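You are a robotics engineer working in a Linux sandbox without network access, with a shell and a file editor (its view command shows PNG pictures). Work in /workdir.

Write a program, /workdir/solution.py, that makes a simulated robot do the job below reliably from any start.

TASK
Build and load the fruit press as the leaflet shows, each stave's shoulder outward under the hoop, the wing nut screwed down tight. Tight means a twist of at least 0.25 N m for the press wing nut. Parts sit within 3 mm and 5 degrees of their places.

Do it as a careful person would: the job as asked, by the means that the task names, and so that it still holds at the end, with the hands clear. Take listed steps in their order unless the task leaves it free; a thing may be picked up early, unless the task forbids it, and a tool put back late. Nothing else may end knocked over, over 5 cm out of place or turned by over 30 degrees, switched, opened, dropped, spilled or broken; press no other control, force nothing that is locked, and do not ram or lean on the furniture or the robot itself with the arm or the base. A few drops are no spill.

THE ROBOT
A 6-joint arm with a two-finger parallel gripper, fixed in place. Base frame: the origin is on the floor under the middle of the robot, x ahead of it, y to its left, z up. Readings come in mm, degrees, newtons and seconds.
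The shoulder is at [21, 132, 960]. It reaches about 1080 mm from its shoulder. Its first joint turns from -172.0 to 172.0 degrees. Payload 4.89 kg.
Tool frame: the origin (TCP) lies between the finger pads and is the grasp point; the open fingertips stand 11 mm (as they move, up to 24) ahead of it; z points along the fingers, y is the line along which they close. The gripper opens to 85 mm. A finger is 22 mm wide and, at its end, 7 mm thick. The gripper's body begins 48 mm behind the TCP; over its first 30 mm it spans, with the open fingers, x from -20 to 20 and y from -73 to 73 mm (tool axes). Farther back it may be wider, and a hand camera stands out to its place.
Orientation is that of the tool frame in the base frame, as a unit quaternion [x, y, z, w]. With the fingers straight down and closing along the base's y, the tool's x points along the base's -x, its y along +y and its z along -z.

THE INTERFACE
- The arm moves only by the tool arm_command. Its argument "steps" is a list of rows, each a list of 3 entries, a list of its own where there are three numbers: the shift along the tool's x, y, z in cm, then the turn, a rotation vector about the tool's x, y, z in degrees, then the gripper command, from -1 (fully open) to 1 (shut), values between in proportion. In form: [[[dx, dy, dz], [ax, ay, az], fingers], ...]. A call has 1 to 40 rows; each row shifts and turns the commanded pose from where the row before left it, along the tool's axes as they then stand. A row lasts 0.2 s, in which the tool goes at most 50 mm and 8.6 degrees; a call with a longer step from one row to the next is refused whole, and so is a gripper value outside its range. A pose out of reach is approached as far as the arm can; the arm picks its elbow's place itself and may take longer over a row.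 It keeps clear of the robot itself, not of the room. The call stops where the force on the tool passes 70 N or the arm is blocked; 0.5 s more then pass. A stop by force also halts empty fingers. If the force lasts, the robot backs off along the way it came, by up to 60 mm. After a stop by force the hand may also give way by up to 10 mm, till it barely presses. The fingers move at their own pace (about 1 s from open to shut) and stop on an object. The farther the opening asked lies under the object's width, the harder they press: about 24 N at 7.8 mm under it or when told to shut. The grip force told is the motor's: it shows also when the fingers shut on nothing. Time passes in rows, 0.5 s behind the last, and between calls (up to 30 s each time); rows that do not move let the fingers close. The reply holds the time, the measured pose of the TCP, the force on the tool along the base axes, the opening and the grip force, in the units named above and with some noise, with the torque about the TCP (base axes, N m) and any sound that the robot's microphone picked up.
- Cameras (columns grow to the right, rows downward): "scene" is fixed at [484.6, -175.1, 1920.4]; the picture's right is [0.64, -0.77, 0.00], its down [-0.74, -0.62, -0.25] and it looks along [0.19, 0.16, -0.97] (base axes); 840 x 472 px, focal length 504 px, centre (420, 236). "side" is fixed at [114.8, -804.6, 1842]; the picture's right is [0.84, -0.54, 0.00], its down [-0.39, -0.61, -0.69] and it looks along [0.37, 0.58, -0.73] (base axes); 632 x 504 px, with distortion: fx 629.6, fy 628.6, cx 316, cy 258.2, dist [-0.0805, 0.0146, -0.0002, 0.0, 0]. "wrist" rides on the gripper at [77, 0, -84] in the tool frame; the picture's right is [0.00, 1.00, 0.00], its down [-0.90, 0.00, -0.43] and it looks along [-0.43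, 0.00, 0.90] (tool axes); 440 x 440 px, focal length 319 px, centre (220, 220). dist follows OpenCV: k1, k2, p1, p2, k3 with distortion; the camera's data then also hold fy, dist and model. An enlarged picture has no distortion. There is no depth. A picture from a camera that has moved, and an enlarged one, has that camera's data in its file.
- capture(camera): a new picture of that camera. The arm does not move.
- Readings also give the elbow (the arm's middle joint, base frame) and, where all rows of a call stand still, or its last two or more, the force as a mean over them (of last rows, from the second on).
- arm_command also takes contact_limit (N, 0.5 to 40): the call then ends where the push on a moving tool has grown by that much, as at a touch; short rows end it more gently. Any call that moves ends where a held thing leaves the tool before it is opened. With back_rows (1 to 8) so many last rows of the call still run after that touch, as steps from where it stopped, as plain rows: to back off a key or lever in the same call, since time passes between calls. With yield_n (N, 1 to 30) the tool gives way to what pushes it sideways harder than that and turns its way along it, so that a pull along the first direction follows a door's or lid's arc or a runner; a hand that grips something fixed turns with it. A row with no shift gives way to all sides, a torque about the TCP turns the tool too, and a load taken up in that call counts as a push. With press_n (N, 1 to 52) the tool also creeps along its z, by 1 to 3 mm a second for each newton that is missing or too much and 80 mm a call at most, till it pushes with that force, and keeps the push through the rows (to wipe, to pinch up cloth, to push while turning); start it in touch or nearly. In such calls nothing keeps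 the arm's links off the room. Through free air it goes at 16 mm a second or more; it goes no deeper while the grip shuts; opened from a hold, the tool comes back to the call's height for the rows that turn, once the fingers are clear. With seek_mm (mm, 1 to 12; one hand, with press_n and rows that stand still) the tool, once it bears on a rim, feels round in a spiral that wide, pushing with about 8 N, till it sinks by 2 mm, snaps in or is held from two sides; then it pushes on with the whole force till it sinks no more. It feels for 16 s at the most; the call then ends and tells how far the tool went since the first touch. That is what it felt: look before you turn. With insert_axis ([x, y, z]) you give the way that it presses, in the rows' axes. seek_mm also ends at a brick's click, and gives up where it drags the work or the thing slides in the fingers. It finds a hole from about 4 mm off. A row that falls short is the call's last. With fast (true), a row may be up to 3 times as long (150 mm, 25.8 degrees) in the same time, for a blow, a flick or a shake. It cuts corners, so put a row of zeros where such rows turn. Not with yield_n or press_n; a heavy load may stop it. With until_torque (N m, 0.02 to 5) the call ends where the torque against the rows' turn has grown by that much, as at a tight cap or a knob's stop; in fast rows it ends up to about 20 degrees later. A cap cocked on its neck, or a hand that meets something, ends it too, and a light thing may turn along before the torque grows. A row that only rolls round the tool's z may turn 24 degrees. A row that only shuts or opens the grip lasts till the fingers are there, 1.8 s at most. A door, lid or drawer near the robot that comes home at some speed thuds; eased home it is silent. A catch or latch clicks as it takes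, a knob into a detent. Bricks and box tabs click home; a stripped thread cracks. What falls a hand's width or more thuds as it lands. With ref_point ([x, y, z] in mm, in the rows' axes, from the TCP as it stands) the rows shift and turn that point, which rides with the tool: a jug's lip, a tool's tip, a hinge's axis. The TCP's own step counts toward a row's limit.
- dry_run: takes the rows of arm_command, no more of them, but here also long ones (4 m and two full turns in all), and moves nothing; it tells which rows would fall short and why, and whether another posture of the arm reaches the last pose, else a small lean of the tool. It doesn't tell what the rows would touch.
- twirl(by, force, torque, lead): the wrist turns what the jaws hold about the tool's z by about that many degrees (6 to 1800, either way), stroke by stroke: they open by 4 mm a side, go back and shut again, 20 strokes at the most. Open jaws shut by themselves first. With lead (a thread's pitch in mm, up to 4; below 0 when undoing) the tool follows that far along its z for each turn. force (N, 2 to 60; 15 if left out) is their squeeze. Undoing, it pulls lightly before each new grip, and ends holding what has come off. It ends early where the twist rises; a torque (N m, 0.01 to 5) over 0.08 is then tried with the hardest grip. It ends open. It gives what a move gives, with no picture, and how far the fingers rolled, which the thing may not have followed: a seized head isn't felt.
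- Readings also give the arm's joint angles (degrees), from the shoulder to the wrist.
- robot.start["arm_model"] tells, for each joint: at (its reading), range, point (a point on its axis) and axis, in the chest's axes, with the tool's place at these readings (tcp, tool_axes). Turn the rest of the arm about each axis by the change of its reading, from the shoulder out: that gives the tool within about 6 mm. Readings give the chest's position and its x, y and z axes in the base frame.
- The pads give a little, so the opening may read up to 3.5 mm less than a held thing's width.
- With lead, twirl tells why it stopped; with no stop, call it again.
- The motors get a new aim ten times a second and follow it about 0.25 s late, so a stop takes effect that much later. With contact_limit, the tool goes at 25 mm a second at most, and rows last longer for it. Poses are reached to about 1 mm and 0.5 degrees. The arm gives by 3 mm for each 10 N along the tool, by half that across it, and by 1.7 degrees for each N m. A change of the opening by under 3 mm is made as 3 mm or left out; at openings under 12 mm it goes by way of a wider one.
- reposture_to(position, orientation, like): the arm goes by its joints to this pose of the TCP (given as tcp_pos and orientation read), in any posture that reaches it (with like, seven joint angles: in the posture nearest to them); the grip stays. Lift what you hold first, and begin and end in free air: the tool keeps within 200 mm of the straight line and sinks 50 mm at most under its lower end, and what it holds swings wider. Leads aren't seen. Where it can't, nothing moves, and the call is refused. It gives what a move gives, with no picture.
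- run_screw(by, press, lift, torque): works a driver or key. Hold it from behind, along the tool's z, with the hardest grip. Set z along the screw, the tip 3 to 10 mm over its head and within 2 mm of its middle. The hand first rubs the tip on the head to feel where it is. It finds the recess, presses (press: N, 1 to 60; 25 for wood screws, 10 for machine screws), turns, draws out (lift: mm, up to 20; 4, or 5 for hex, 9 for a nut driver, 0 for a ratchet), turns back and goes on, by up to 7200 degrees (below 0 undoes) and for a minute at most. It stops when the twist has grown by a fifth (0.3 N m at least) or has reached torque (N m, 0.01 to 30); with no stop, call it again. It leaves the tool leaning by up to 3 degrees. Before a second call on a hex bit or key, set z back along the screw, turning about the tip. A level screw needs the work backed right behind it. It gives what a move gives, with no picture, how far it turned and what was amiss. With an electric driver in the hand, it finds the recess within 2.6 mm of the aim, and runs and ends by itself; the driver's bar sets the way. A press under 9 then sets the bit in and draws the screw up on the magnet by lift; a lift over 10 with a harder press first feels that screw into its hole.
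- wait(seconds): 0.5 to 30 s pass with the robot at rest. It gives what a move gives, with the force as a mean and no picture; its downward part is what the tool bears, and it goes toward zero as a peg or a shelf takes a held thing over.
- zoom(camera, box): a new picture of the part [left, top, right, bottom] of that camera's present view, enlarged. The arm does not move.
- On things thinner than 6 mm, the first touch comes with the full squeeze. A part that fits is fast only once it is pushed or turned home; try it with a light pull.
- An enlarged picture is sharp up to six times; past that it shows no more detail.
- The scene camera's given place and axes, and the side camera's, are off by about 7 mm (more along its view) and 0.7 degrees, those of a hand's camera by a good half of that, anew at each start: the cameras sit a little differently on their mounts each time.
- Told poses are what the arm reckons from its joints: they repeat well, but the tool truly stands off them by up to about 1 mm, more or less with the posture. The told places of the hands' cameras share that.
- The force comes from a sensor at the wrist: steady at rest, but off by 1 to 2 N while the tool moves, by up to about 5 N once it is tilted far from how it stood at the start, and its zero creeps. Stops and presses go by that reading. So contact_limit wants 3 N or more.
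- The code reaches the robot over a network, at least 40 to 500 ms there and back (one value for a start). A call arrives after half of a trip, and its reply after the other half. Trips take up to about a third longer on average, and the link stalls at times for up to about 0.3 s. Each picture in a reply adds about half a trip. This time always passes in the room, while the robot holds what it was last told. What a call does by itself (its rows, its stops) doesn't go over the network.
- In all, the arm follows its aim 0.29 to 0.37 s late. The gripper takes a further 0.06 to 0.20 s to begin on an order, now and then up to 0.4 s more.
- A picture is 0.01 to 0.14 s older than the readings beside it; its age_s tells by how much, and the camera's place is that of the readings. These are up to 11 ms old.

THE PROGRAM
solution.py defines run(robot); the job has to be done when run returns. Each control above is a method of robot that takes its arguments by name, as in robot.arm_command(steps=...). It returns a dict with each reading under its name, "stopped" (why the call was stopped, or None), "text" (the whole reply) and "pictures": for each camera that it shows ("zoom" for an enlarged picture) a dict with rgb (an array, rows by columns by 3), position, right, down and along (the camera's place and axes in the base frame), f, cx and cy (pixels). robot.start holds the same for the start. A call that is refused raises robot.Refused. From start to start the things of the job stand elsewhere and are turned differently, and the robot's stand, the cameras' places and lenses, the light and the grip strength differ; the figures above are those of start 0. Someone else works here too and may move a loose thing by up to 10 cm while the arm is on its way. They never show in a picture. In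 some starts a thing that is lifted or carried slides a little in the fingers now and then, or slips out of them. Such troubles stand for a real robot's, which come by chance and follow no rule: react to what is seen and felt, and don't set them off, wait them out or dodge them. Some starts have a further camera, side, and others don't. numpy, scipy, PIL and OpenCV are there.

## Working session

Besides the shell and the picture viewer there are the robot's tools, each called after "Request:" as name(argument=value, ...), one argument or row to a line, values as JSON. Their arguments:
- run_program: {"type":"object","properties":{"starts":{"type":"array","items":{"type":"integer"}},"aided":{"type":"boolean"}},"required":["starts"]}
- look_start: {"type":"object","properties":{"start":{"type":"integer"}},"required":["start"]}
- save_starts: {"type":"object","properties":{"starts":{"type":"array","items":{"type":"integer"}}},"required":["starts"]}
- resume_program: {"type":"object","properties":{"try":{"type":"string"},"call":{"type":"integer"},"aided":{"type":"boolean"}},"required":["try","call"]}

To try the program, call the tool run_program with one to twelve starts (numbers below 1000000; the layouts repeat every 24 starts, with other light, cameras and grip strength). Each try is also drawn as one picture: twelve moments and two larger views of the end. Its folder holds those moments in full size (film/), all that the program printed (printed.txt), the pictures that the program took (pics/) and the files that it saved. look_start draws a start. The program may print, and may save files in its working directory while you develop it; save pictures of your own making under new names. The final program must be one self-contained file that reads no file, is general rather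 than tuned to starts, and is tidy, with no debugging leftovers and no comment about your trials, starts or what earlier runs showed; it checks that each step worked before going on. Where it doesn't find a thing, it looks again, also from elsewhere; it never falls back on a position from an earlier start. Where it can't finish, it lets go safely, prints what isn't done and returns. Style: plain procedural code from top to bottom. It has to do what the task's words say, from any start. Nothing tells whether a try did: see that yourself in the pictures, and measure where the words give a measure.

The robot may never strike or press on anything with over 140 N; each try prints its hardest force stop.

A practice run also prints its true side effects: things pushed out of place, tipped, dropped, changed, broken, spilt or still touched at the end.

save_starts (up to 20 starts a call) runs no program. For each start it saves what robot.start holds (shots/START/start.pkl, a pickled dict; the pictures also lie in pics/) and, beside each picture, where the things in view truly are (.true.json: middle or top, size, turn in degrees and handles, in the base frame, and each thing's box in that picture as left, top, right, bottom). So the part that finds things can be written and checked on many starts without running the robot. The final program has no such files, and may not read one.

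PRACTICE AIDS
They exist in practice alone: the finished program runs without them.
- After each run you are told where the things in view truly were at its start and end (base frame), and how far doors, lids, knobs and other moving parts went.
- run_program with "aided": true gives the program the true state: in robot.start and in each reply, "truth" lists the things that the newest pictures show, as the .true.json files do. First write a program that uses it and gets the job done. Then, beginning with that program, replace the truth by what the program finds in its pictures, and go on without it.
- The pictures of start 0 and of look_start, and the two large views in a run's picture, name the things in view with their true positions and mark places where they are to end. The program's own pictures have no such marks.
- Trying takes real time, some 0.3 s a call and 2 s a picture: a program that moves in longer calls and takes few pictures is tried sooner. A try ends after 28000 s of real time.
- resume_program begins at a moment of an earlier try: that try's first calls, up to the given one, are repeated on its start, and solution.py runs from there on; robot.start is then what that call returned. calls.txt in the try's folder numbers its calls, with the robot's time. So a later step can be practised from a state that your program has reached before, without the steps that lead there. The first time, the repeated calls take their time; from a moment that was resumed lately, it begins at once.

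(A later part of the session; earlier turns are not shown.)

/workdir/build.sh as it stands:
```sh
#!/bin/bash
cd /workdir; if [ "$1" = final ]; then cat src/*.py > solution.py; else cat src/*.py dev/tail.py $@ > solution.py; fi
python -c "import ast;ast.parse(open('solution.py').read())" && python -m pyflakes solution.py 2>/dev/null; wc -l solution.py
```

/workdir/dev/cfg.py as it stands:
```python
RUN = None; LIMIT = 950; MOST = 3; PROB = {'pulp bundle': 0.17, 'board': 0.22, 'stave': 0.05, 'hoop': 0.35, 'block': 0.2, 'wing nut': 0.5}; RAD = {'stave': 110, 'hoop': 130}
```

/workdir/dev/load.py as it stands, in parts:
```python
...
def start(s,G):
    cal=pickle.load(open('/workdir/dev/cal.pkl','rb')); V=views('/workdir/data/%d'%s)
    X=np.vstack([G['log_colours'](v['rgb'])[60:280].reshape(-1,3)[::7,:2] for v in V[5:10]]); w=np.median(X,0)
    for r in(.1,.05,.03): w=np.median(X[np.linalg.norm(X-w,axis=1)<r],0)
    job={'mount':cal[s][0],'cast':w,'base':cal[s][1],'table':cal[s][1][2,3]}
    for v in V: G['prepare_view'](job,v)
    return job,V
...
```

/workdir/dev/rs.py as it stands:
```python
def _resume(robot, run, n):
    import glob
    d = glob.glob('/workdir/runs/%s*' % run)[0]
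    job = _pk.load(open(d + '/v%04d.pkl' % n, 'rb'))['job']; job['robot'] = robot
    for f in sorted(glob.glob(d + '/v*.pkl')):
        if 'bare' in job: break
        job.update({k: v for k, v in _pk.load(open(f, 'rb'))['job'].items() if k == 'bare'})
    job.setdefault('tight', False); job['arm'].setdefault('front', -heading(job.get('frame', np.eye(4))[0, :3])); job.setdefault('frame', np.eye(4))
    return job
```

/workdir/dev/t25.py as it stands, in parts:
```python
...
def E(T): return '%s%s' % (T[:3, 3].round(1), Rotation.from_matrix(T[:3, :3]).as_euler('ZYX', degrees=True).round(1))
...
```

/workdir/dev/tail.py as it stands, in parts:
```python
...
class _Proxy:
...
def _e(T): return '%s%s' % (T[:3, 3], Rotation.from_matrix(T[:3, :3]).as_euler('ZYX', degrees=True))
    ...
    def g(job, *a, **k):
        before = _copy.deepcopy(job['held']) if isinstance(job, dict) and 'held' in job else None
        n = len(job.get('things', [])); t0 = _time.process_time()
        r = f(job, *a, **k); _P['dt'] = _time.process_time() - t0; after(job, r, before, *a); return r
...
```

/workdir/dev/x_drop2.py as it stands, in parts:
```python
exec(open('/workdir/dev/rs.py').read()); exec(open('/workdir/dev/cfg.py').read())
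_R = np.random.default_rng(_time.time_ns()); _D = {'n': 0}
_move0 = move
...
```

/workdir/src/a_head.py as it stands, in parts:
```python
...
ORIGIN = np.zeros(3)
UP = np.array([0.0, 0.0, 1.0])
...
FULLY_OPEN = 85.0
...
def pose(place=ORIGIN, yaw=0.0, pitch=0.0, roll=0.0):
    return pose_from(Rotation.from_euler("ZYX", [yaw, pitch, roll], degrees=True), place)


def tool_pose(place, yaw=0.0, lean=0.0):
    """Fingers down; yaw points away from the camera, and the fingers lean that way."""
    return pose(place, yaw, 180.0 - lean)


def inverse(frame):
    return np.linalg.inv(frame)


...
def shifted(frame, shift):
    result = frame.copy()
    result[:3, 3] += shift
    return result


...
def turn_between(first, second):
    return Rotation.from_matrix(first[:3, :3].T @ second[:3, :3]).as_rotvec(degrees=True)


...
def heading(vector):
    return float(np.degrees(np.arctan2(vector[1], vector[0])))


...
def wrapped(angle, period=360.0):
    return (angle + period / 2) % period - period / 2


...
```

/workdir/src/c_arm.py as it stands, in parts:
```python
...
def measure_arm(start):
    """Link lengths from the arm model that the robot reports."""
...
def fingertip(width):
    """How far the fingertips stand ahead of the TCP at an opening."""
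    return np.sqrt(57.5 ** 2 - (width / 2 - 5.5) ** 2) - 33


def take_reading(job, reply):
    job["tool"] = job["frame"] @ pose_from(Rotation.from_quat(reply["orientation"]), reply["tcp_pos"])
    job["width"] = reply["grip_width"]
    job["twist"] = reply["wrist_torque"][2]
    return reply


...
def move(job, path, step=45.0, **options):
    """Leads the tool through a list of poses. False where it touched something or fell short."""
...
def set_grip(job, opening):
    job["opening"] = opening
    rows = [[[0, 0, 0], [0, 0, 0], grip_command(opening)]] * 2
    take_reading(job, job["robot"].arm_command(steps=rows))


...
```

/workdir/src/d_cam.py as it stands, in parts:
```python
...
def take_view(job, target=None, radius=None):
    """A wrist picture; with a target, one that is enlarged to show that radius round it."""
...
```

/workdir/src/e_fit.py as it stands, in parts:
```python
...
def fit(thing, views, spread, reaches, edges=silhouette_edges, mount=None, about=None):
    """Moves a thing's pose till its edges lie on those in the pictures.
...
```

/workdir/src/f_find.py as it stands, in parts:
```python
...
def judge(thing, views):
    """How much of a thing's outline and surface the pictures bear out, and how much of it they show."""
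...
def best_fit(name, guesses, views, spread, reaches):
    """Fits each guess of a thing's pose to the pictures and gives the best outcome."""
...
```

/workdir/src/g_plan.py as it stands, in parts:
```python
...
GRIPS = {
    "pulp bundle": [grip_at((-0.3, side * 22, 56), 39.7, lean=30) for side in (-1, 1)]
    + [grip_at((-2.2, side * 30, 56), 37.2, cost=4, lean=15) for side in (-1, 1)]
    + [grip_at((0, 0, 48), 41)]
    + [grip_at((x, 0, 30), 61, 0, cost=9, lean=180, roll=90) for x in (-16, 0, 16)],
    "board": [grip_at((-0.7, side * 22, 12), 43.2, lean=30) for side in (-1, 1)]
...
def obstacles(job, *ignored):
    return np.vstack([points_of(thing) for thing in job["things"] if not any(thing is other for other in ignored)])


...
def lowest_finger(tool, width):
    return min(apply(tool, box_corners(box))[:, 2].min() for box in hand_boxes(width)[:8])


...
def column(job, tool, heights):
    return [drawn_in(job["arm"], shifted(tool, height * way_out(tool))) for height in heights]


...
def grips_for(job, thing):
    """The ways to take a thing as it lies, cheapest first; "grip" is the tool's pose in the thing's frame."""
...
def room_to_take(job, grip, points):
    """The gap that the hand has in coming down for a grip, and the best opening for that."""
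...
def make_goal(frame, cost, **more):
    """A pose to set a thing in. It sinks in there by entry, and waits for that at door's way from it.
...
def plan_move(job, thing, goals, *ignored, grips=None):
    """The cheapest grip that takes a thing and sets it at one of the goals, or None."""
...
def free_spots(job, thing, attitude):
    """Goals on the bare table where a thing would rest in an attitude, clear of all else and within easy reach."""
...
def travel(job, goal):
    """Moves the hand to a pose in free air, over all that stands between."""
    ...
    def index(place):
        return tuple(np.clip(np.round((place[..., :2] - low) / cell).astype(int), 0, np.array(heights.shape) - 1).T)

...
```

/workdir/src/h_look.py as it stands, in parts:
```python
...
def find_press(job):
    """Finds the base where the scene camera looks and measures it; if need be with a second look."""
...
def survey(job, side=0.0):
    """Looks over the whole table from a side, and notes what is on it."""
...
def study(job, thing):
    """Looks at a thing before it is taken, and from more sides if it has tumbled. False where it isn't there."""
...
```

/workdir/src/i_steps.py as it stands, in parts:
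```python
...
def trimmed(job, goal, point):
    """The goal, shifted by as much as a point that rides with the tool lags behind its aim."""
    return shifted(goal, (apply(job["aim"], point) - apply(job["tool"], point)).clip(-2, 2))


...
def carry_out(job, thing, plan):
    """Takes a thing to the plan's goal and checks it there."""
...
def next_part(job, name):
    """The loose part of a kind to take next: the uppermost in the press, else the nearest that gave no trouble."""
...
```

View /workdir/m0.png

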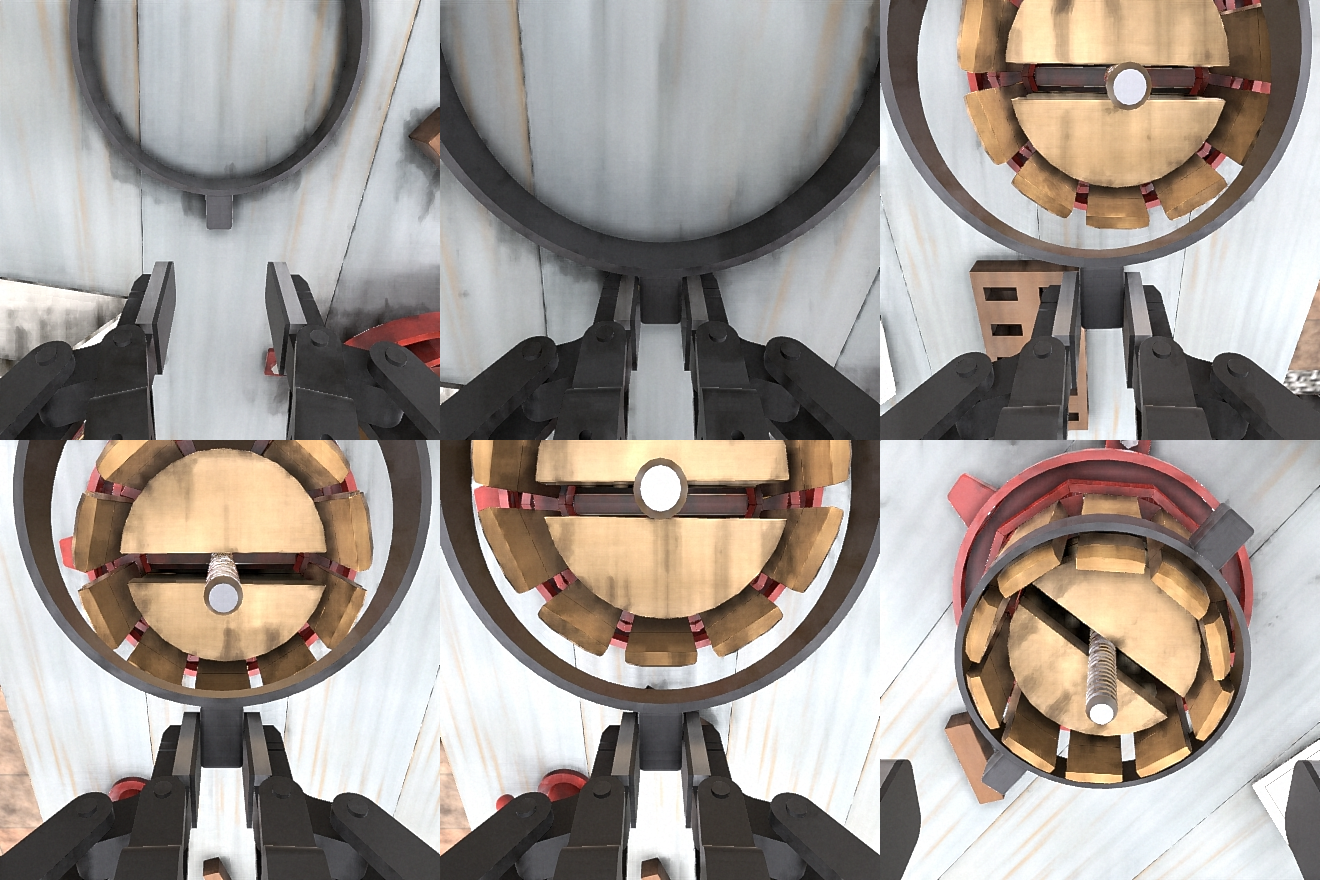

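```bash
cd /workdir; cat > dev/x_hoop.py <<'E'
def _tilt(job):
    r = job['robot'].capture(camera='scene')
    return [t['tilt'] for t in r.get('truth', []) if 'hoop' in t['name']]
def _test(robot):
    job = {"robot": robot, "arm": measure_arm(robot.start), "frame": np.eye(4), "opening": FULLY_OPEN,
           "cast": np.zeros(2), "things": [], "held": None, "tight": False, "chance": np.random.default_rng(0)}
    take_reading(job, robot.start); job["aim"] = job["tool"]
    find_press(job); survey(job)
    hoop = next_part(job, 'hoop'); study(job, hoop)
    GRIPS['hoop'] = GRIPS['hoop'][:2]
    side = np.sign(plan_move(job, hoop, [make_goal(hoop['pose'], 0)])['grip'][0, 3])
    exec(open('/workdir/dev/cfg.py').read(), globals())
    for r, z, lean, guard in VARS:
        study(job, hoop)
        if np.sum(hoop['pose'][:3, 0] * (job.get('ax', hoop['pose'][:3, 0]))) < 0: hoop['pose'] = hoop['pose'] @ pose(yaw=180)
        job['ax'] = hoop['pose'][:3, 0]
        tool = hoop['pose'] @ pose((side * r, 0, z)) @ tool_pose(ORIGIN, 0 if side > 0 else 180, lean) @ pose((11 - fingertip(16)) * UP)
        tool = shifted(tool, max(0.0, job["table"] + 1.0 - lowest_finger(tool, 16)) * UP)
        job['opening'] = 38
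        travel(job, column(job, tool, [80])[0]); move(job, column(job, tool, (55, 35)), step=20)
        ok = move(job, [trimmed(job, tool, ORIGIN)], step=5, contact_limit=5)
        set_grip(job, 0); at = job['aim']; w = job['width']
        up = shifted(at, 170 * UP); out = []
        move(job, [up], step=21, **({'contact_limit': 7} if guard else {}))
        out += _tilt(job)
        for k in range(3):
            move(job, [shifted(up, (-100, 0, 0)), shifted(up, (-100, 80, 0)), up], step=21, **({'contact_limit': 7} if guard else {}))
            out += _tilt(job)
        print(r, z, lean, guard, ok, (inverse(hoop['pose']) @ at)[:3, 3].round(1), 'w', w, out, flush=True)
        move(job, [shifted(at, 120 * UP)], step=20); move(job, [shifted(at, 1 * UP)], step=4)
        set_grip(job, 30); move(job, column(job, job['aim'], (20, 60, 100)), step=20)
E
cat >> dev/cfg.py <<'E'

VARS = [(85, 12, 0, 1), (83.2, 12, 0, 1), (85, 12, 0, 0), (86, 12, -20, 1), (86, 12, 20, 1), (85, 18, 0, 1), (87, 12, 0, 1), (85, 12, 0, 1)]
E
./build.sh dev/x_hoop.py
```

```text
2226 solution.py
```

Request:
run_program(
  starts=[122],
  aided=true,
)

```text
start 122: the program ran to its end; ended at 751 s after 218 calls; force stops 0; side effects: none; picture: runs/066_start122/film.png
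truly, at the start (base frame, mm): oak stave middle [695.0, 253.0, 792.0], turned -61.0 degrees; oak stave middle [646.0, 65.0, 792.0], turned -177.0 degrees; oak stave middle [940.0, 337.0, 792.0], turned -91.0 degrees; oak stave middle [877.0, 52.0, 792.0], turned -171.0 degrees; oak stave middle [805.0, 442.0, 792.0], turned -174.0 degrees; oak stave middle [628.0, 252.0, 792.0], turned -71.0 degrees; oak stave middle [941.0, 289.0, 792.0], turned 137.0 degrees; oak stave middle [906.0, -63.0, 792.0], turned 171.0 degrees; oak stave middle [845.0, 127.0, 792.0], turned 162.0 degrees; oak stave middle [864.0, 420.0, 792.0], turned -105.0 degrees; pulp bundle middle [593.0, 2.0, 771.0], turned -98.0 degrees; half-moon board middle [629.0, 349.0, 747.0], turned -93.0 degrees; pulp bundle middle [665.0, 183.0, 771.0], turned 93.0 degrees; half-moon board middle [649.0, 500.0, 747.0], turned 153.0 degrees; press block middle [774.0, -178.0, 751.0], turned 145.0 degrees; press block middle [580.0, -398.0, 751.0], turned 59.0 degrees
truly, at the end (base frame, mm): oak stave middle [695.0, 253.0, 792.0], turned -61.0 degrees; oak stave middle [646.0, 65.0, 792.0], turned -177.0 degrees; oak stave middle [940.0, 337.0, 792.0], turned -91.0 degrees; oak stave middle [877.0, 52.0, 792.0], turned -171.0 degrees; oak stave middle [805.0, 442.0, 792.0], turned -174.0 degrees; oak stave middle [628.0, 252.0, 792.0], turned -71.0 degrees; oak stave middle [941.0, 289.0, 792.0], turned 137.0 degrees; oak stave middle [906.0, -63.0, 792.0], turned 171.0 degrees; oak stave middle [845.0, 127.0, 792.0], turned 162.0 degrees; oak stave middle [864.0, 420.0, 792.0], turned -105.0 degrees; pulp bundle middle [593.0, 2.0, 771.0], turned -98.0 degrees; half-moon board middle [629.0, 349.0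, 747.0], turned -93.0 degrees; pulp bundle middle [665.0, 183.0, 771.0], turned 93.0 degrees; half-moon board middle [649.0, 500.0, 747.0], turned 153.0 degrees; press block middle [774.0, -178.0, 751.0], turned 145.0 degrees; press block middle [580.0, -398.0, 751.0], turned 59.0 degrees
85 12 0 1 True [-84.7  -0.4  25.4] w 16.0 []
83.2 12 0 1 True [-83.1  -0.6  25.3] w 16.0 []
85 12 0 0 True [-84.6   0.2  25.8] w 16.0 []
86 12 -20 1 False [-71.7  38.9  56.8] w 0.0 []
86 12 20 1 True [-81.4  -0.1  27.7] w 16.0 []
85 18 0 1 True [-85.2  -0.3  31.7] w 0.0 []
87 12 0 1 False [-64.6  15.9  51.9] w 0.0 []
85 12 0 1 False [-65.2  14.3  49.7] w 0.0 []
```

```bash
cd /workdir; ls runs/066_start122/pics | grep scene | tr '\n' ' '; ./lg 066 'inspect' | cut -c1-100 | head -12; python - <<'E'
import glob,cv2,numpy as np
fs=sorted(glob.glob('runs/066_start122/pics/*scene.png'))[1:]
ims=[cv2.imread(f) for f in fs]; print(len(ims),ims[0].shape)
cv2.imwrite('m0.png',ims[3])
E
```

```text
000_scene.json 000_scene.png 077_scene.json 077_scene.png 080_scene.json 080_scene.png 083_scene.json 083_scene.png 086_scene.json 086_scene.png 104_scene.json 104_scene.png 107_scene.json 107_scene.png 109_scene.json 109_scene.png 111_scene.json 111_scene.png 128_scene.json 128_scene.png 130_scene.json 130_scene.png 132_scene.json 132_scene.png 134_scene.json 134_scene.png 151_scene.json 151_scene.png 153_scene.json 153_scene.png 155_scene.json 155_scene.png 157_scene.json 157_scene.png 174_scene.json 174_scene.png 176_scene.json 176_scene.png 178_scene.json 178_scene.png 180_scene.json 180_scene.png 195_scene.json 195_scene.png 197_scene.json 197_scene.png 199_scene.json 199_scene.png 201_scene.json 201_scene.png 217_scene.json 217_scene.png 219_scene.json 219_scene.png 221_scene.json 221_scene.png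 223_scene.json 223_scene.png 239_scene.json 239_scene.png 241_scene.json 241_scene.png 243_scene.json 243_scene.png 245_scene.json 245_scene.png #51 inspect 1s [927. -225.] [49, 51] ho57 bl68 st91 
#55 inspect 1s [927. -226.] [53, 55] ho58 bl72 st91 
#76 inspect 1s [927. -225.] [74, 76] ho56 bl78 st91 
#97 inspect 1s [925. -222.] [95, 97] ho57 bl67 st91 
#118 inspect 1s [923. -222.] [116, 118] ho55 bl81 st91 
#139 inspect 1s [922. -222.] [137, 139] ho55 bl85 st91 
#159 inspect 1s [922. -222.] [157, 159] ho54 bl82 st91 
#180 inspect 1s [922. -221.] [178, 180] ho70 bl88 st91 
#201 inspect 1s [915. -218.] [199, 201] ho70 bl87 st91 
32 (472, 840, 3)
```

View /workdir/runs/066_start122/film.png

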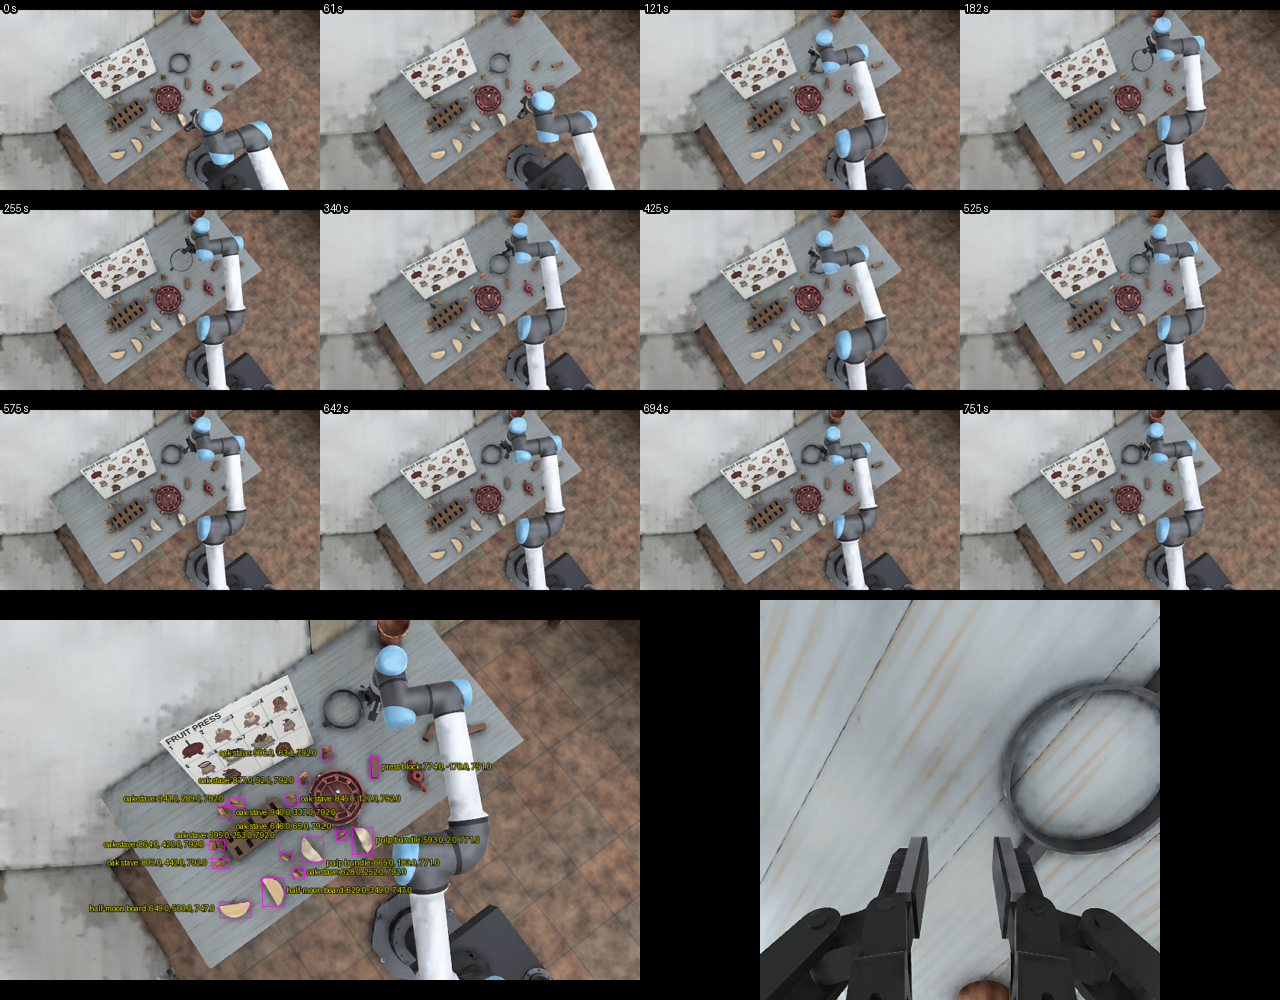

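```bash
cd /workdir; python - <<'E'
import re
s=open('dev/x_hoop.py').read()
s=s.replace('''def _tilt(job):
    r = job['robot'].capture(camera='scene')
    return [t['tilt'] for t in r.get('truth', []) if 'hoop' in t['name']]''','''def _tilt(job):
    v = take_view(job); start = {'kind': 'hoop', 'pose': job['tool'] @ inverse(job['g'])}
    pads = start['pose'] @ pose((85 * job['side'], 0, 9)) @ tool_pose(ORIGIN, 0 if job['side'] > 0 else 180)
    sw = [dict(start, pose=pads @ pose(pitch=a) @ inverse(pads) @ start['pose']) for a in range(-70, 10, 7)]
    for t in sw:
        fit(t, [v], (1.5, 0.5, 1.5, 0.3, 8, 0.5), (11, 8, 5, 3, 2, 1), about=pads); judge(t, [v])
    b = max(sw, key=lambda t: t['score'] * min(t['sights'], 0.3))
    return ['%.0f(s%d #%d)' % (turn_between(start['pose'], b['pose'])[1] * job['side'], 100 * b['score'], v['n'])]''')
s=s.replace('''    side = np.sign(plan_move(job, hoop, [make_goal(hoop['pose'], 0)])['grip'][0, 3])
''','''    spots = [g for g in free_spots(job, hoop, pose()) if abs(wrapped(heading(g['pose'][:3, 0]) - heading(g['pose'][:3, 3]), 180)) > 60]
    carry_out(job, hoop, plan_move(job, hoop, spots)); hoop = next_part(job, 'hoop'); study(job, hoop); print(_e(hoop['pose']))
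    side = job['side'] = np.sign(plan_move(job, hoop, [make_goal(hoop['pose'], 0)])['grip'][0, 3])
''')
s=s.replace("w = job['width']\n","w = job['width']; job['g'] = inverse(hoop['pose']) @ job['tool']\n")
s=s.replace("(-100, 0, 0)","(100, 0, 0)").replace("(-100, 80, 0)","(100, 80, 0)")
open('dev/x_hoop.py','w').write(s)
E
./build.sh dev/x_hoop.py
```

```text
2233 solution.py
```

Request:
run_program(
  starts=[122],
  aided=true,
)

```text
start 122: the program crashed; ended at 117 s after 51 calls; force stops 0; side effects: none; picture: runs/067_start122/film.png
truly, at the start (base frame, mm): oak stave middle [695.0, 253.0, 792.0], turned -61.0 degrees; oak stave middle [646.0, 65.0, 792.0], turned -177.0 degrees; oak stave middle [940.0, 337.0, 792.0], turned -91.0 degrees; oak stave middle [877.0, 52.0, 792.0], turned -171.0 degrees; oak stave middle [805.0, 442.0, 792.0], turned -174.0 degrees; oak stave middle [628.0, 252.0, 792.0], turned -71.0 degrees; oak stave middle [941.0, 289.0, 792.0], turned 137.0 degrees; oak stave middle [906.0, -63.0, 792.0], turned 171.0 degrees; oak stave middle [845.0, 127.0, 792.0], turned 162.0 degrees; oak stave middle [864.0, 420.0, 792.0], turned -105.0 degrees; pulp bundle middle [593.0, 2.0, 771.0], turned -98.0 degrees; half-moon board middle [629.0, 349.0, 747.0], turned -93.0 degrees; pulp bundle middle [665.0, 183.0, 771.0], turned 93.0 degrees; half-moon board middle [649.0, 500.0, 747.0], turned 153.0 degrees; press block middle [774.0, -178.0, 751.0], turned 145.0 degrees; press block middle [580.0, -398.0, 751.0], turned 59.0 degrees
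truly, at the end (base frame, mm): oak stave middle [695.0, 253.0, 792.0], turned -61.0 degrees; oak stave middle [646.0, 65.0, 792.0], turned -177.0 degrees; oak stave middle [940.0, 337.0, 792.0], turned -91.0 degrees; oak stave middle [877.0, 52.0, 792.0], turned -171.0 degrees; oak stave middle [805.0, 442.0, 792.0], turned -174.0 degrees; oak stave middle [628.0, 252.0, 792.0], turned -71.0 degrees; oak stave middle [941.0, 289.0, 792.0], turned 137.0 degrees; oak stave middle [906.0, -63.0, 792.0], turned 171.0 degrees; oak stave middle [845.0, 127.0, 792.0], turned 162.0 degrees; oak stave middle [864.0, 420.0, 792.0], turned -105.0 degrees; pulp bundle middle [593.0, 2.0, 771.0], turned -98.0 degrees; half-moon board middle [629.0, 349.0, 747.0], turned -93.0 degrees; pulp bundle middle [665.0, 183.0, 771.0], turned 93.0 degrees; half-moon board middle [649.0, 500.0, 747.0], turned 153.0 degrees; press block middle [774.0, -178.0, 751.0], turned 145.0 degrees; press block middle [580.0, -398.0, 751.0], turned 59.0 degrees
Traceback (most recent call last):
  File "solution.py", line 2194, in run
    try: (globals().get('_test') or _run)(_P['p'])
         ~~~~~~~~~~~~~~~~~~~~~~~~~~~~~~~~^^^^^^^^^
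  File "solution.py", line 2212, in _test
    carry_out(job, hoop, plan_move(job, hoop, spots)); hoop = next_part(job, 'hoop'); study(job, hoop); print(_e(hoop['pose']))
    ~~~~~~~~~^^^^^^^^^^^^^^^^^^^^^^^^^^^^^^^^^^^^^^^^
  File "solution.py", line 1784, in carry_out
    if not take(job, thing, plan):
           ~~~~^^^^^^^^^^^^^^^^^^
  File "solution.py", line 2148, in g
    r = f(job, *a, **k); _P['dt'] = _time.process_time() - t0; after(job, r, before, *a); return r
  File "solution.py", line 1608, in take
    tool = plan["tool"]
           ~~~~^^^^^^^^
TypeError: 'NoneType' object is not subscriptable
```

```bash
cd /workdir/dev; cat > t46.py <<'E'
exec(open('t25.py').read().split("if __name__")[0])
job=_resume(None,'067',51); hoop=next_part(job,'hoop'); print(E(hoop['pose']))
sp=free_spots(job,hoop,pose()); print(len(sp),[E(g['pose']) for g in sp[::8]])
for g in grips_for(job,hoop)[:8]: print(E(g['grip']),g['cost'],room_to_take(job,g,obstacles(job,hoop)))
p=plan_move(job,hoop,sp); print(p and (E(p['grip']),E(p['goal']['pose'])))
E
python t46.py
```

```text
[ 927.8 -223.6  741.6][94.7  0.  -0. ]
0 []
[-85.   0.  26.][ -0.   0. 180.] 4.337484479767987e-06 (0.0, 0.0)
[85. -0. 26.][-180.    0. -180.] 4.337484479767987e-06 (np.float64(-1.7439723710167243), np.float64(20.0))
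[-88.5   0.   28. ][ -0. -15. 180.] 0.49991450615269345 (0.0, 0.0)
[81.5 -0.  28. ][-180.   15. -180.] 0.49991450615269345 (np.float64(11.0), np.float64(38.0))
[-81.5   0.   28. ][ -0.  15. 180.] 0.5000856198088235 (np.float64(11.0), np.float64(38.0))
[88.5 -0.  28. ][-180.  -15. -180.] 0.5000856198088235 (np.float64(-4.0), np.float64(20.0))
[85. -0. 26.][ -0.   0. 180.] 1.3333371553227105 (np.float64(-4.0), np.float64(20.0))
[-85.   0.  26.][-180.    0. -180.] 1.333338181258722 (0.0, 0.0)
None
```

```bash
cd /workdir; grep -nE '^ *(314|315|316|317)\b' runs/062_start122/calls.txt | cut -c1-120; python - <<'E'
s=open('dev/x_hoop.py').read()
a=s.index('    job = {"robot"'); b=s.index("    hoop = next_part")
s=s[:a]+"    job = _resume(robot, '062_start122', 316)\n"+s[b:]
s="exec(open('/workdir/dev/rs.py').read())\n"+s
open('dev/x_hoop.py','w').write(s)
E
./build.sh dev/x_hoop.py; cd dev; cat > t46.py <<'E'
exec(open('t25.py').read().split("if __name__")[0])
job=_resume(None,'062_start122',316); hoop=next_part(job,'hoop'); print(E(hoop['pose']))
sp=[g for g in free_spots(job, hoop, pose()) if abs(wrapped(heading(g['pose'][:3, 0]) - heading(g['pose'][:3, 3]), 180)) > 60]; print(len(sp))
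p=plan_move(job,hoop,sp); print(p and (E(p['grip']),E(p['goal']['pose'])))
E
python t46.py
```

```text
314:314 863.4 s capture
315:315 868.1 s arm_command
316:316 868.6 s capture
317:317 874.0 s arm_command
2231 solution.py
[ 928.1 -223.4  741.7][94.5  0.  -0. ]
10
('[85.  0. 26.][180.   0. 180.]', '[615.4 269.4 741.7][90.  0.  0.]')
```

Request:
resume_program(
  try="062_start122",
  call=316,
  aided=true,
)

```text
start 122: the program ran to its end; ended at 1856 s after 246 calls; force stops 0; side effects: fp holder was pushed out of place; picture: runs/068_start122/film.png
truly, at the start (base frame, mm): oak stave middle [695.0, 253.0, 792.0], turned -61.0 degrees; oak stave middle [646.0, 65.0, 792.0], turned -177.0 degrees; oak stave middle [940.0, 337.0, 792.0], turned -91.0 degrees; oak stave middle [877.0, 52.0, 792.0], turned -171.0 degrees; oak stave middle [805.0, 442.0, 792.0], turned -174.0 degrees; oak stave middle [628.0, 252.0, 792.0], turned -71.0 degrees; oak stave middle [941.0, 289.0, 792.0], turned 137.0 degrees; oak stave middle [906.0, -63.0, 792.0], turned 171.0 degrees; oak stave middle [845.0, 127.0, 792.0], turned 162.0 degrees; oak stave middle [864.0, 420.0, 792.0], turned -105.0 degrees; pulp bundle middle [593.0, 2.0, 771.0], turned -98.0 degrees; half-moon board middle [629.0, 349.0, 747.0], turned -93.0 degrees; pulp bundle middle [665.0, 183.0, 771.0], turned 93.0 degrees; half-moon board middle [649.0, 500.0, 747.0], turned 153.0 degrees; press block middle [774.0, -178.0, 751.0], turned 145.0 degrees; press block middle [580.0, -398.0, 751.0], turned 59.0 degrees
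truly, at the end (base frame, mm): oak stave middle [760.0, -64.0, 834.0], turned -90.0 degrees; oak stave middle [821.0, 20.0, 834.0], turned 18.0 degrees; oak stave middle [699.0, 19.0, 834.0], turned 162.0 degrees; oak stave middle [798.0, 52.0, 834.0], turned 54.0 degrees; oak stave middle [760.0, 64.0, 834.0], turned 90.0 degrees; oak stave middle [723.0, -52.0, 834.0], turned -126.0 degrees; oak stave middle [699.0, -19.0, 834.0], turned -162.0 degrees; oak stave middle [798.0, -52.0, 834.0], turned -54.0 degrees; oak stave middle [821.0, -19.0, 834.0], turned -18.0 degrees; oak stave middle [722.0, 52.0, 834.0], turned 126.0 degrees; pulp bundle middle [761.0, -29.0, 813.0], turned -90.0 degrees; half-moon board middle [761.0, -31.0, 851.0], turned -90.0 degrees; pulp bundle middle [761.0, 29.0, 813.0], turned 90.0 degrees; half-moon board middle [760.0, 31.0, 851.0], turned 90.0 degrees; press block middle [774.0, -178.0, 751.0], turned 145.0 degrees; press block middle [580.0, -398.0, 751.0], turned 59.0 degrees
[622.1 264.6 753.8][23.6 -8.4 -1.6]
85 12 0 1 True [-84.2  -0.   28.1] w 16.0 ['-7(s95 #61)', '-27(s94 #63)', '-29(s92 #65)', '-30(s92 #67)']
83.2 12 0 1 True [-82.5  -0.3  27.8] w 16.0 ['-2(s87 #86)', '-4(s90 #88)', '-6(s95 #90)', '-7(s94 #92)']
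85 12 0 0 True [-84.6   0.1  28. ] w 16.0 ['-8(s92 #111)', '-17(s92 #113)', '-19(s96 #115)', '-20(s94 #117)']
86 12 -20 1 True [-89.6   0.1  29.6] w 16.0 ['-2(s92 #136)', '-3(s91 #138)', '-3(s92 #140)', '-4(s92 #142)']
86 12 20 1 True [-81.2  -0.5  27.5] w 16.0 ['-48(s91 #161)', '-48(s90 #163)', '-48(s89 #165)', '-49(s88 #167)']
85 18 0 1 True [-84.9   0.2  31.5] w 16.0 ['-7(s95 #186)', '-12(s92 #188)', '-14(s94 #190)', '-15(s91 #192)']
87 12 0 1 True [-87.    0.2  28. ] w 16.0 ['-32(s91 #211)', '-32(s92 #213)', '-32(s92 #215)', '-33(s91 #217)']
85 12 0 1 True [-84.2  -0.1  27.9] w 16.0 ['-6(s94 #236)', '-11(s94 #238)', '-13(s94 #240)', '-28(s92 #242)']
```

```bash
cd /workdir; ./lg 068 '' 170 | head -24; head -16 runs/068*/calls.log | cut -c1-170
```

```text
#4 inspect 1s [928. -223.] [2, 4] ho59 bl70 
#6 borne True ho 0.50 pre
#10 borne True ho 0.78 grip
#10 TAKE True hoop [928.2 -224. 741.7][95. -0. 0.2] s0.60 grip [85. 0. 25.9][-180. 0. -180.] w16 o38 c10.0 -> [615.4 269.4 741.7][90. 0. 0.] w 16.0
#13 carry False 1.6s [729. 319. 813.]
#15 borne False ho 0.28 held
#15 held ho [2.1 0.1 -29.1][-0. -17.2 0.4] w 16.0 err SLID
#17 carry False 0.2s [688. 320. 834.]
#19 borne True ho 0.84 held
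#19 held ho [1.8 0. -12.8][0. -7.2 0.] w 16.0 err SLID
#21 carry False 0.1s [648. 334. 838.]
#23 borne False ho 0.11 held
#23 held ho [0. -0. 0.][0. 0. -0.] w 16.0 err 
#25 carry False 0.3s [698. 323. 802.]
#27 borne False ho 0.09 held
#27 held ho [-0. 0. 0.][-0. 0. -0.] w 16.0 err 
#29 carry False 0.2s [694. 328. 821.]
#31 borne False ho 0.14 held
#31 held ho [2.4 0.5 -21.2][-0.4 -15.1 -0.3] w 16.0 err SLID
#33 carry False 0.2s [714. 305. 817.]
#35 borne False ho 0.24 held
#35 held ho [0. -0. 0.][0. 0. 0.] w 16.0 err 
#38 put_aside hoop [622.8 265.9 749.7][23.1 -10.9 -0.5] s0.50
#46 inspect 1s [621. 265.] [40, 42, 44, 46] ho61 
#1 arm_ {'steps': 17} t873.4 p[909.1, -183.2, 936.0] F[-0.3, 0.2, 0.8] T[-0.03, -0.05, -0.02] w84.8/0.0  
#2 capt {'camera': 'wrist'} tNone pNone FNone TNone wNone/None  
#3 arm_ {'steps': 17} t878.4 p[893.3, -247.5, 936.3] F[-0.1, 0.1, 0.9] T[-0.04, -0.01, -0.01] w84.8/0.1  
#4 capt {'camera': 'wrist'} tNone pNone FNone TNone wNone/None  
#5 arm_ {'steps': 15} t883.6 p[920.6, -138.1, 847.5] F[-0.7, 0.2, 1.2] T[-0.03, -0.1, 0.0] w38.0/0.0  
#6 capt {'camera': 'wrist'} tNone pNone FNone TNone wNone/None  
#7 arm_ {'steps': 4} t886.2 p[920.5, -137.9, 802.3] F[-0.8, 0.7, 1.3] T[-0.11, -0.11, 0.0] w38.0/0.0  
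#8 arm_ {'steps': 8, 'contact_limit': 5} t888.9 p[921.0, -138.0, 767.7] F[-1.0, 0.3, 1.3] T[-0.05, -0.15, 0.0] w38.0/0.1  
#9 arm_ {'steps': 2} t891.0 p[921.0, -138.0, 767.8] F[-0.9, 0.1, 1.4] T[-0.06, -0.11, -0.04] w16.0/20.2  
#10 capt {'camera': 'wrist'} tNone pNone FNone TNone wNone/None  
#11 arm_ {'steps': 40, 'contact_limit': 7.0} t920.6 p[725.2, 320.4, 815.8] F[0.7, -0.6, -0.2] T[0.15, -0.07, 0.03] w16.0/19.9  
#12 arm_ {'steps': 7, 'contact_limit': 7.0} t924.7 p[671.0, 320.5, 792.5] F[-1.1, 0.0, 1.6] T[0.04, -0.28, 0.0] w16.0/19.7 stopped in row 4: TOUCH 
#13 arm_ {'steps': 8, 'contact_limit': 12.0} t928.6 p[728.2, 320.3, 812.9] F[-0.8, -0.1, -0.4] T[0.06, -0.09, -0.05] w16.0/20.3  
#14 arm_ {'steps': 3} t930.2 p[728.3, 320.5, 827.1] F[-1.3, -0.4, -2.0] T[0.17, -0.17, -0.04] w16.0/20.5  
#15 zoom {'camera': 'wrist', 'box': [9, 0, 429, 420]} tNone pNone FNone TNone wNone/None  
#16 arm_ {'steps': 12, 'contact_limit': 7.0} t940.5 p[643.4, 341.1, 789.6] F[-0.7, 0.2, 2.1] T[0.16, -0.16, 0.0] w16.0/19.9 stopped in row 12: TOUCH 
```

View /workdir/runs/068_start122/film.png

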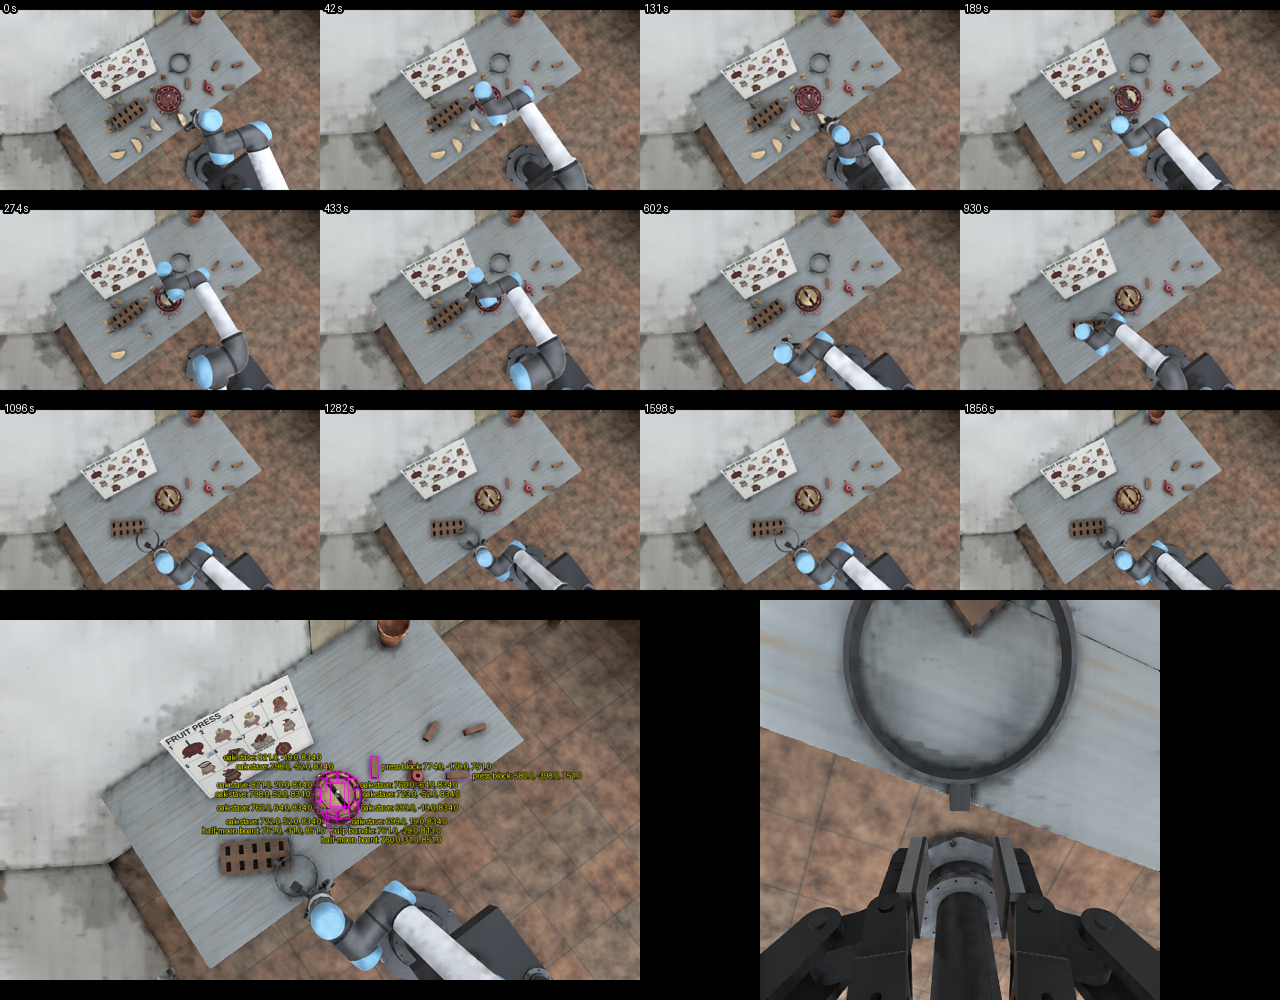

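```bash
cd /workdir; python - <<'E'
s=open('dev/x_hoop.py').read()
a=s.index('    spots = ['); b=s.index("    side = job['side']")
s=s[:a]+s[b:]
s=s.replace("job['opening'] = 38","job['opening'] = 50")
s=s.replace("(100, 0, 0)","(-100, 0, 0)").replace("(100, 80, 0)","(-100, -80, 0)").replace("170 * UP","200 * UP")
s=s.replace("set_grip(job, 0); at = job['aim']; w = job['width']; job['g'] = inverse(hoop['pose']) @ job['tool']",
 "set_grip(job, 0); at = job['aim']; w = job['width']; job['g'] = inverse(hoop['pose']) @ job['tool']; v = take_view(job); f = best_fit('hoop', [hoop['pose']], [v], (3, 3, 0.02, 0.01, 0.01, 0.5), (4, 3, 2, 1)); print('  moved', (inverse(hoop['pose']) @ f['pose'])[:2, 3], (inverse(f['pose']) @ job['tool'])[:3, 3]); job['g'] = inverse(f['pose']) @ job['tool']")
open('dev/x_hoop.py','w').write(s)
E
cat >> dev/cfg.py <<'E'
VARS = [(81.5, 12, 0, 1), (83.8, 12, -15, 1), (84.5, 12, -30, 1), (80.5, 12, 0, 1), (82.3, 12, -15, 1), (84.5, 12, -45, 1), (81.5, 15, 0, 1), (83.8, 12, -15, 0), (81.5, 12, 0, 0), (83.8, 12, 15, 1)]
E
./build.sh dev/x_hoop.py
```

```text
2229 solution.py
```

Request:
resume_program(
  try="062_start122",
  call=316,
  aided=true,
)

```text
start 122: the program ran to its end; ended at 1748 s after 214 calls; force stops 0; side effects: none; picture: runs/069_start122/film.png
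truly, at the start (base frame, mm): oak stave middle [695.0, 253.0, 792.0], turned -61.0 degrees; oak stave middle [646.0, 65.0, 792.0], turned -177.0 degrees; oak stave middle [940.0, 337.0, 792.0], turned -91.0 degrees; oak stave middle [877.0, 52.0, 792.0], turned -171.0 degrees; oak stave middle [805.0, 442.0, 792.0], turned -174.0 degrees; oak stave middle [628.0, 252.0, 792.0], turned -71.0 degrees; oak stave middle [941.0, 289.0, 792.0], turned 137.0 degrees; oak stave middle [906.0, -63.0, 792.0], turned 171.0 degrees; oak stave middle [845.0, 127.0, 792.0], turned 162.0 degrees; oak stave middle [864.0, 420.0, 792.0], turned -105.0 degrees; pulp bundle middle [593.0, 2.0, 771.0], turned -98.0 degrees; half-moon board middle [629.0, 349.0, 747.0], turned -93.0 degrees; pulp bundle middle [665.0, 183.0, 771.0], turned 93.0 degrees; half-moon board middle [649.0, 500.0, 747.0], turned 153.0 degrees; press block middle [774.0, -178.0, 751.0], turned 145.0 degrees; press block middle [580.0, -398.0, 751.0], turned 59.0 degrees
truly, at the end (base frame, mm): oak stave middle [760.0, -64.0, 834.0], turned -90.0 degrees; oak stave middle [821.0, 20.0, 834.0], turned 18.0 degrees; oak stave middle [699.0, 19.0, 834.0], turned 162.0 degrees; oak stave middle [798.0, 52.0, 834.0], turned 54.0 degrees; oak stave middle [760.0, 64.0, 834.0], turned 90.0 degrees; oak stave middle [723.0, -52.0, 834.0], turned -126.0 degrees; oak stave middle [699.0, -19.0, 834.0], turned -162.0 degrees; oak stave middle [798.0, -52.0, 834.0], turned -54.0 degrees; oak stave middle [821.0, -19.0, 834.0], turned -18.0 degrees; oak stave middle [722.0, 52.0, 834.0], turned 126.0 degrees; pulp bundle middle [761.0, -29.0, 813.0], turned -90.0 degrees; half-moon board middle [761.0, -31.0,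 851.0], turned -90.0 degrees; pulp bundle middle [761.0, 29.0, 813.0], turned 90.0 degrees; half-moon board middle [760.0, 31.0, 851.0], turned 90.0 degrees; press block middle [774.0, -178.0, 751.0], turned 145.0 degrees; press block middle [580.0, -398.0, 751.0], turned 59.0 degrees
  moved [-0.5  0.3] [82.3  0.  24.7]
81.5 12 0 1 True [81.3 -0.2 25.4] w 16.0 ['-1(s90 #15)', '-1(s89 #17)', '-1(s89 #19)', '-1(s89 #21)']
  moved [ 0.1 -0.2] [87.5 -0.5 27.5]
83.8 12 -15 1 True [87.3 -0.5 27.9] w 16.0 ['-1(s94 #36)', '-2(s90 #38)', '-2(s92 #40)', '-2(s90 #42)']
  moved [-0.1  0.5] [92.1 -0.2 27.9]
84.5 12 -30 1 True [91.9  0.  28.1] w 16.0 ['-1(s84 #57)', '-1(s85 #59)', '-1(s84 #61)', '-1(s83 #63)']
  moved [-1.4  0.3] [82.   0.  26.2]
80.5 12 0 1 True [80.3 -0.  25.7] w 16.0 ['-0(s89 #78)', '-1(s90 #80)', '-1(s90 #82)', '-1(s90 #84)']
  moved [-1.6  0.3] [87.4  0.3 27.8]
82.3 12 -15 1 True [85.5  0.1 27.7] w 16.0 ['-1(s94 #99)', '-1(s91 #101)', '-1(s91 #103)', '-1(s90 #105)']
  moved [0.7 0.3] [86.7 -8.6 66.5]
84.5 12 -45 1 False [87.3 -8.3 66.6] w 0.0 ['-49(s2 #120)', '-48(s2 #122)', '-48(s2 #124)', '-47(s1 #126)']
  moved [-0.6  0.2] [82.  -0.1 29.1]
81.5 15 0 1 True [81.6  0.1 28.9] w 16.0 ['-0(s93 #141)', '-1(s94 #143)', '-1(s95 #145)', '-2(s94 #147)']
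  moved [-0.1  0.5] [87.4 -0.3 27.5]
83.8 12 -15 0 True [87.3  0.  27.7] w 16.0 ['-2(s92 #162)', '-2(s90 #164)', '-2(s91 #166)', '-2(s92 #168)']
  moved [-0.5  0. ] [82.2 -0.  25.6]
81.5 12 0 0 True [81.4  0.1 25.2] w 16.0 ['-1(s89 #183)', '-1(s89 #185)', '-2(s89 #187)', '-2(s89 #189)']
  moved [-0.7  0.3] [81.6 -0.1 27.5]
83.8 12 15 1 True [80.3 -0.1 27.7] w 16.0 ['-30(s90 #204)', '-32(s89 #206)', '-33(s89 #208)', '-33(s92 #210)']
```

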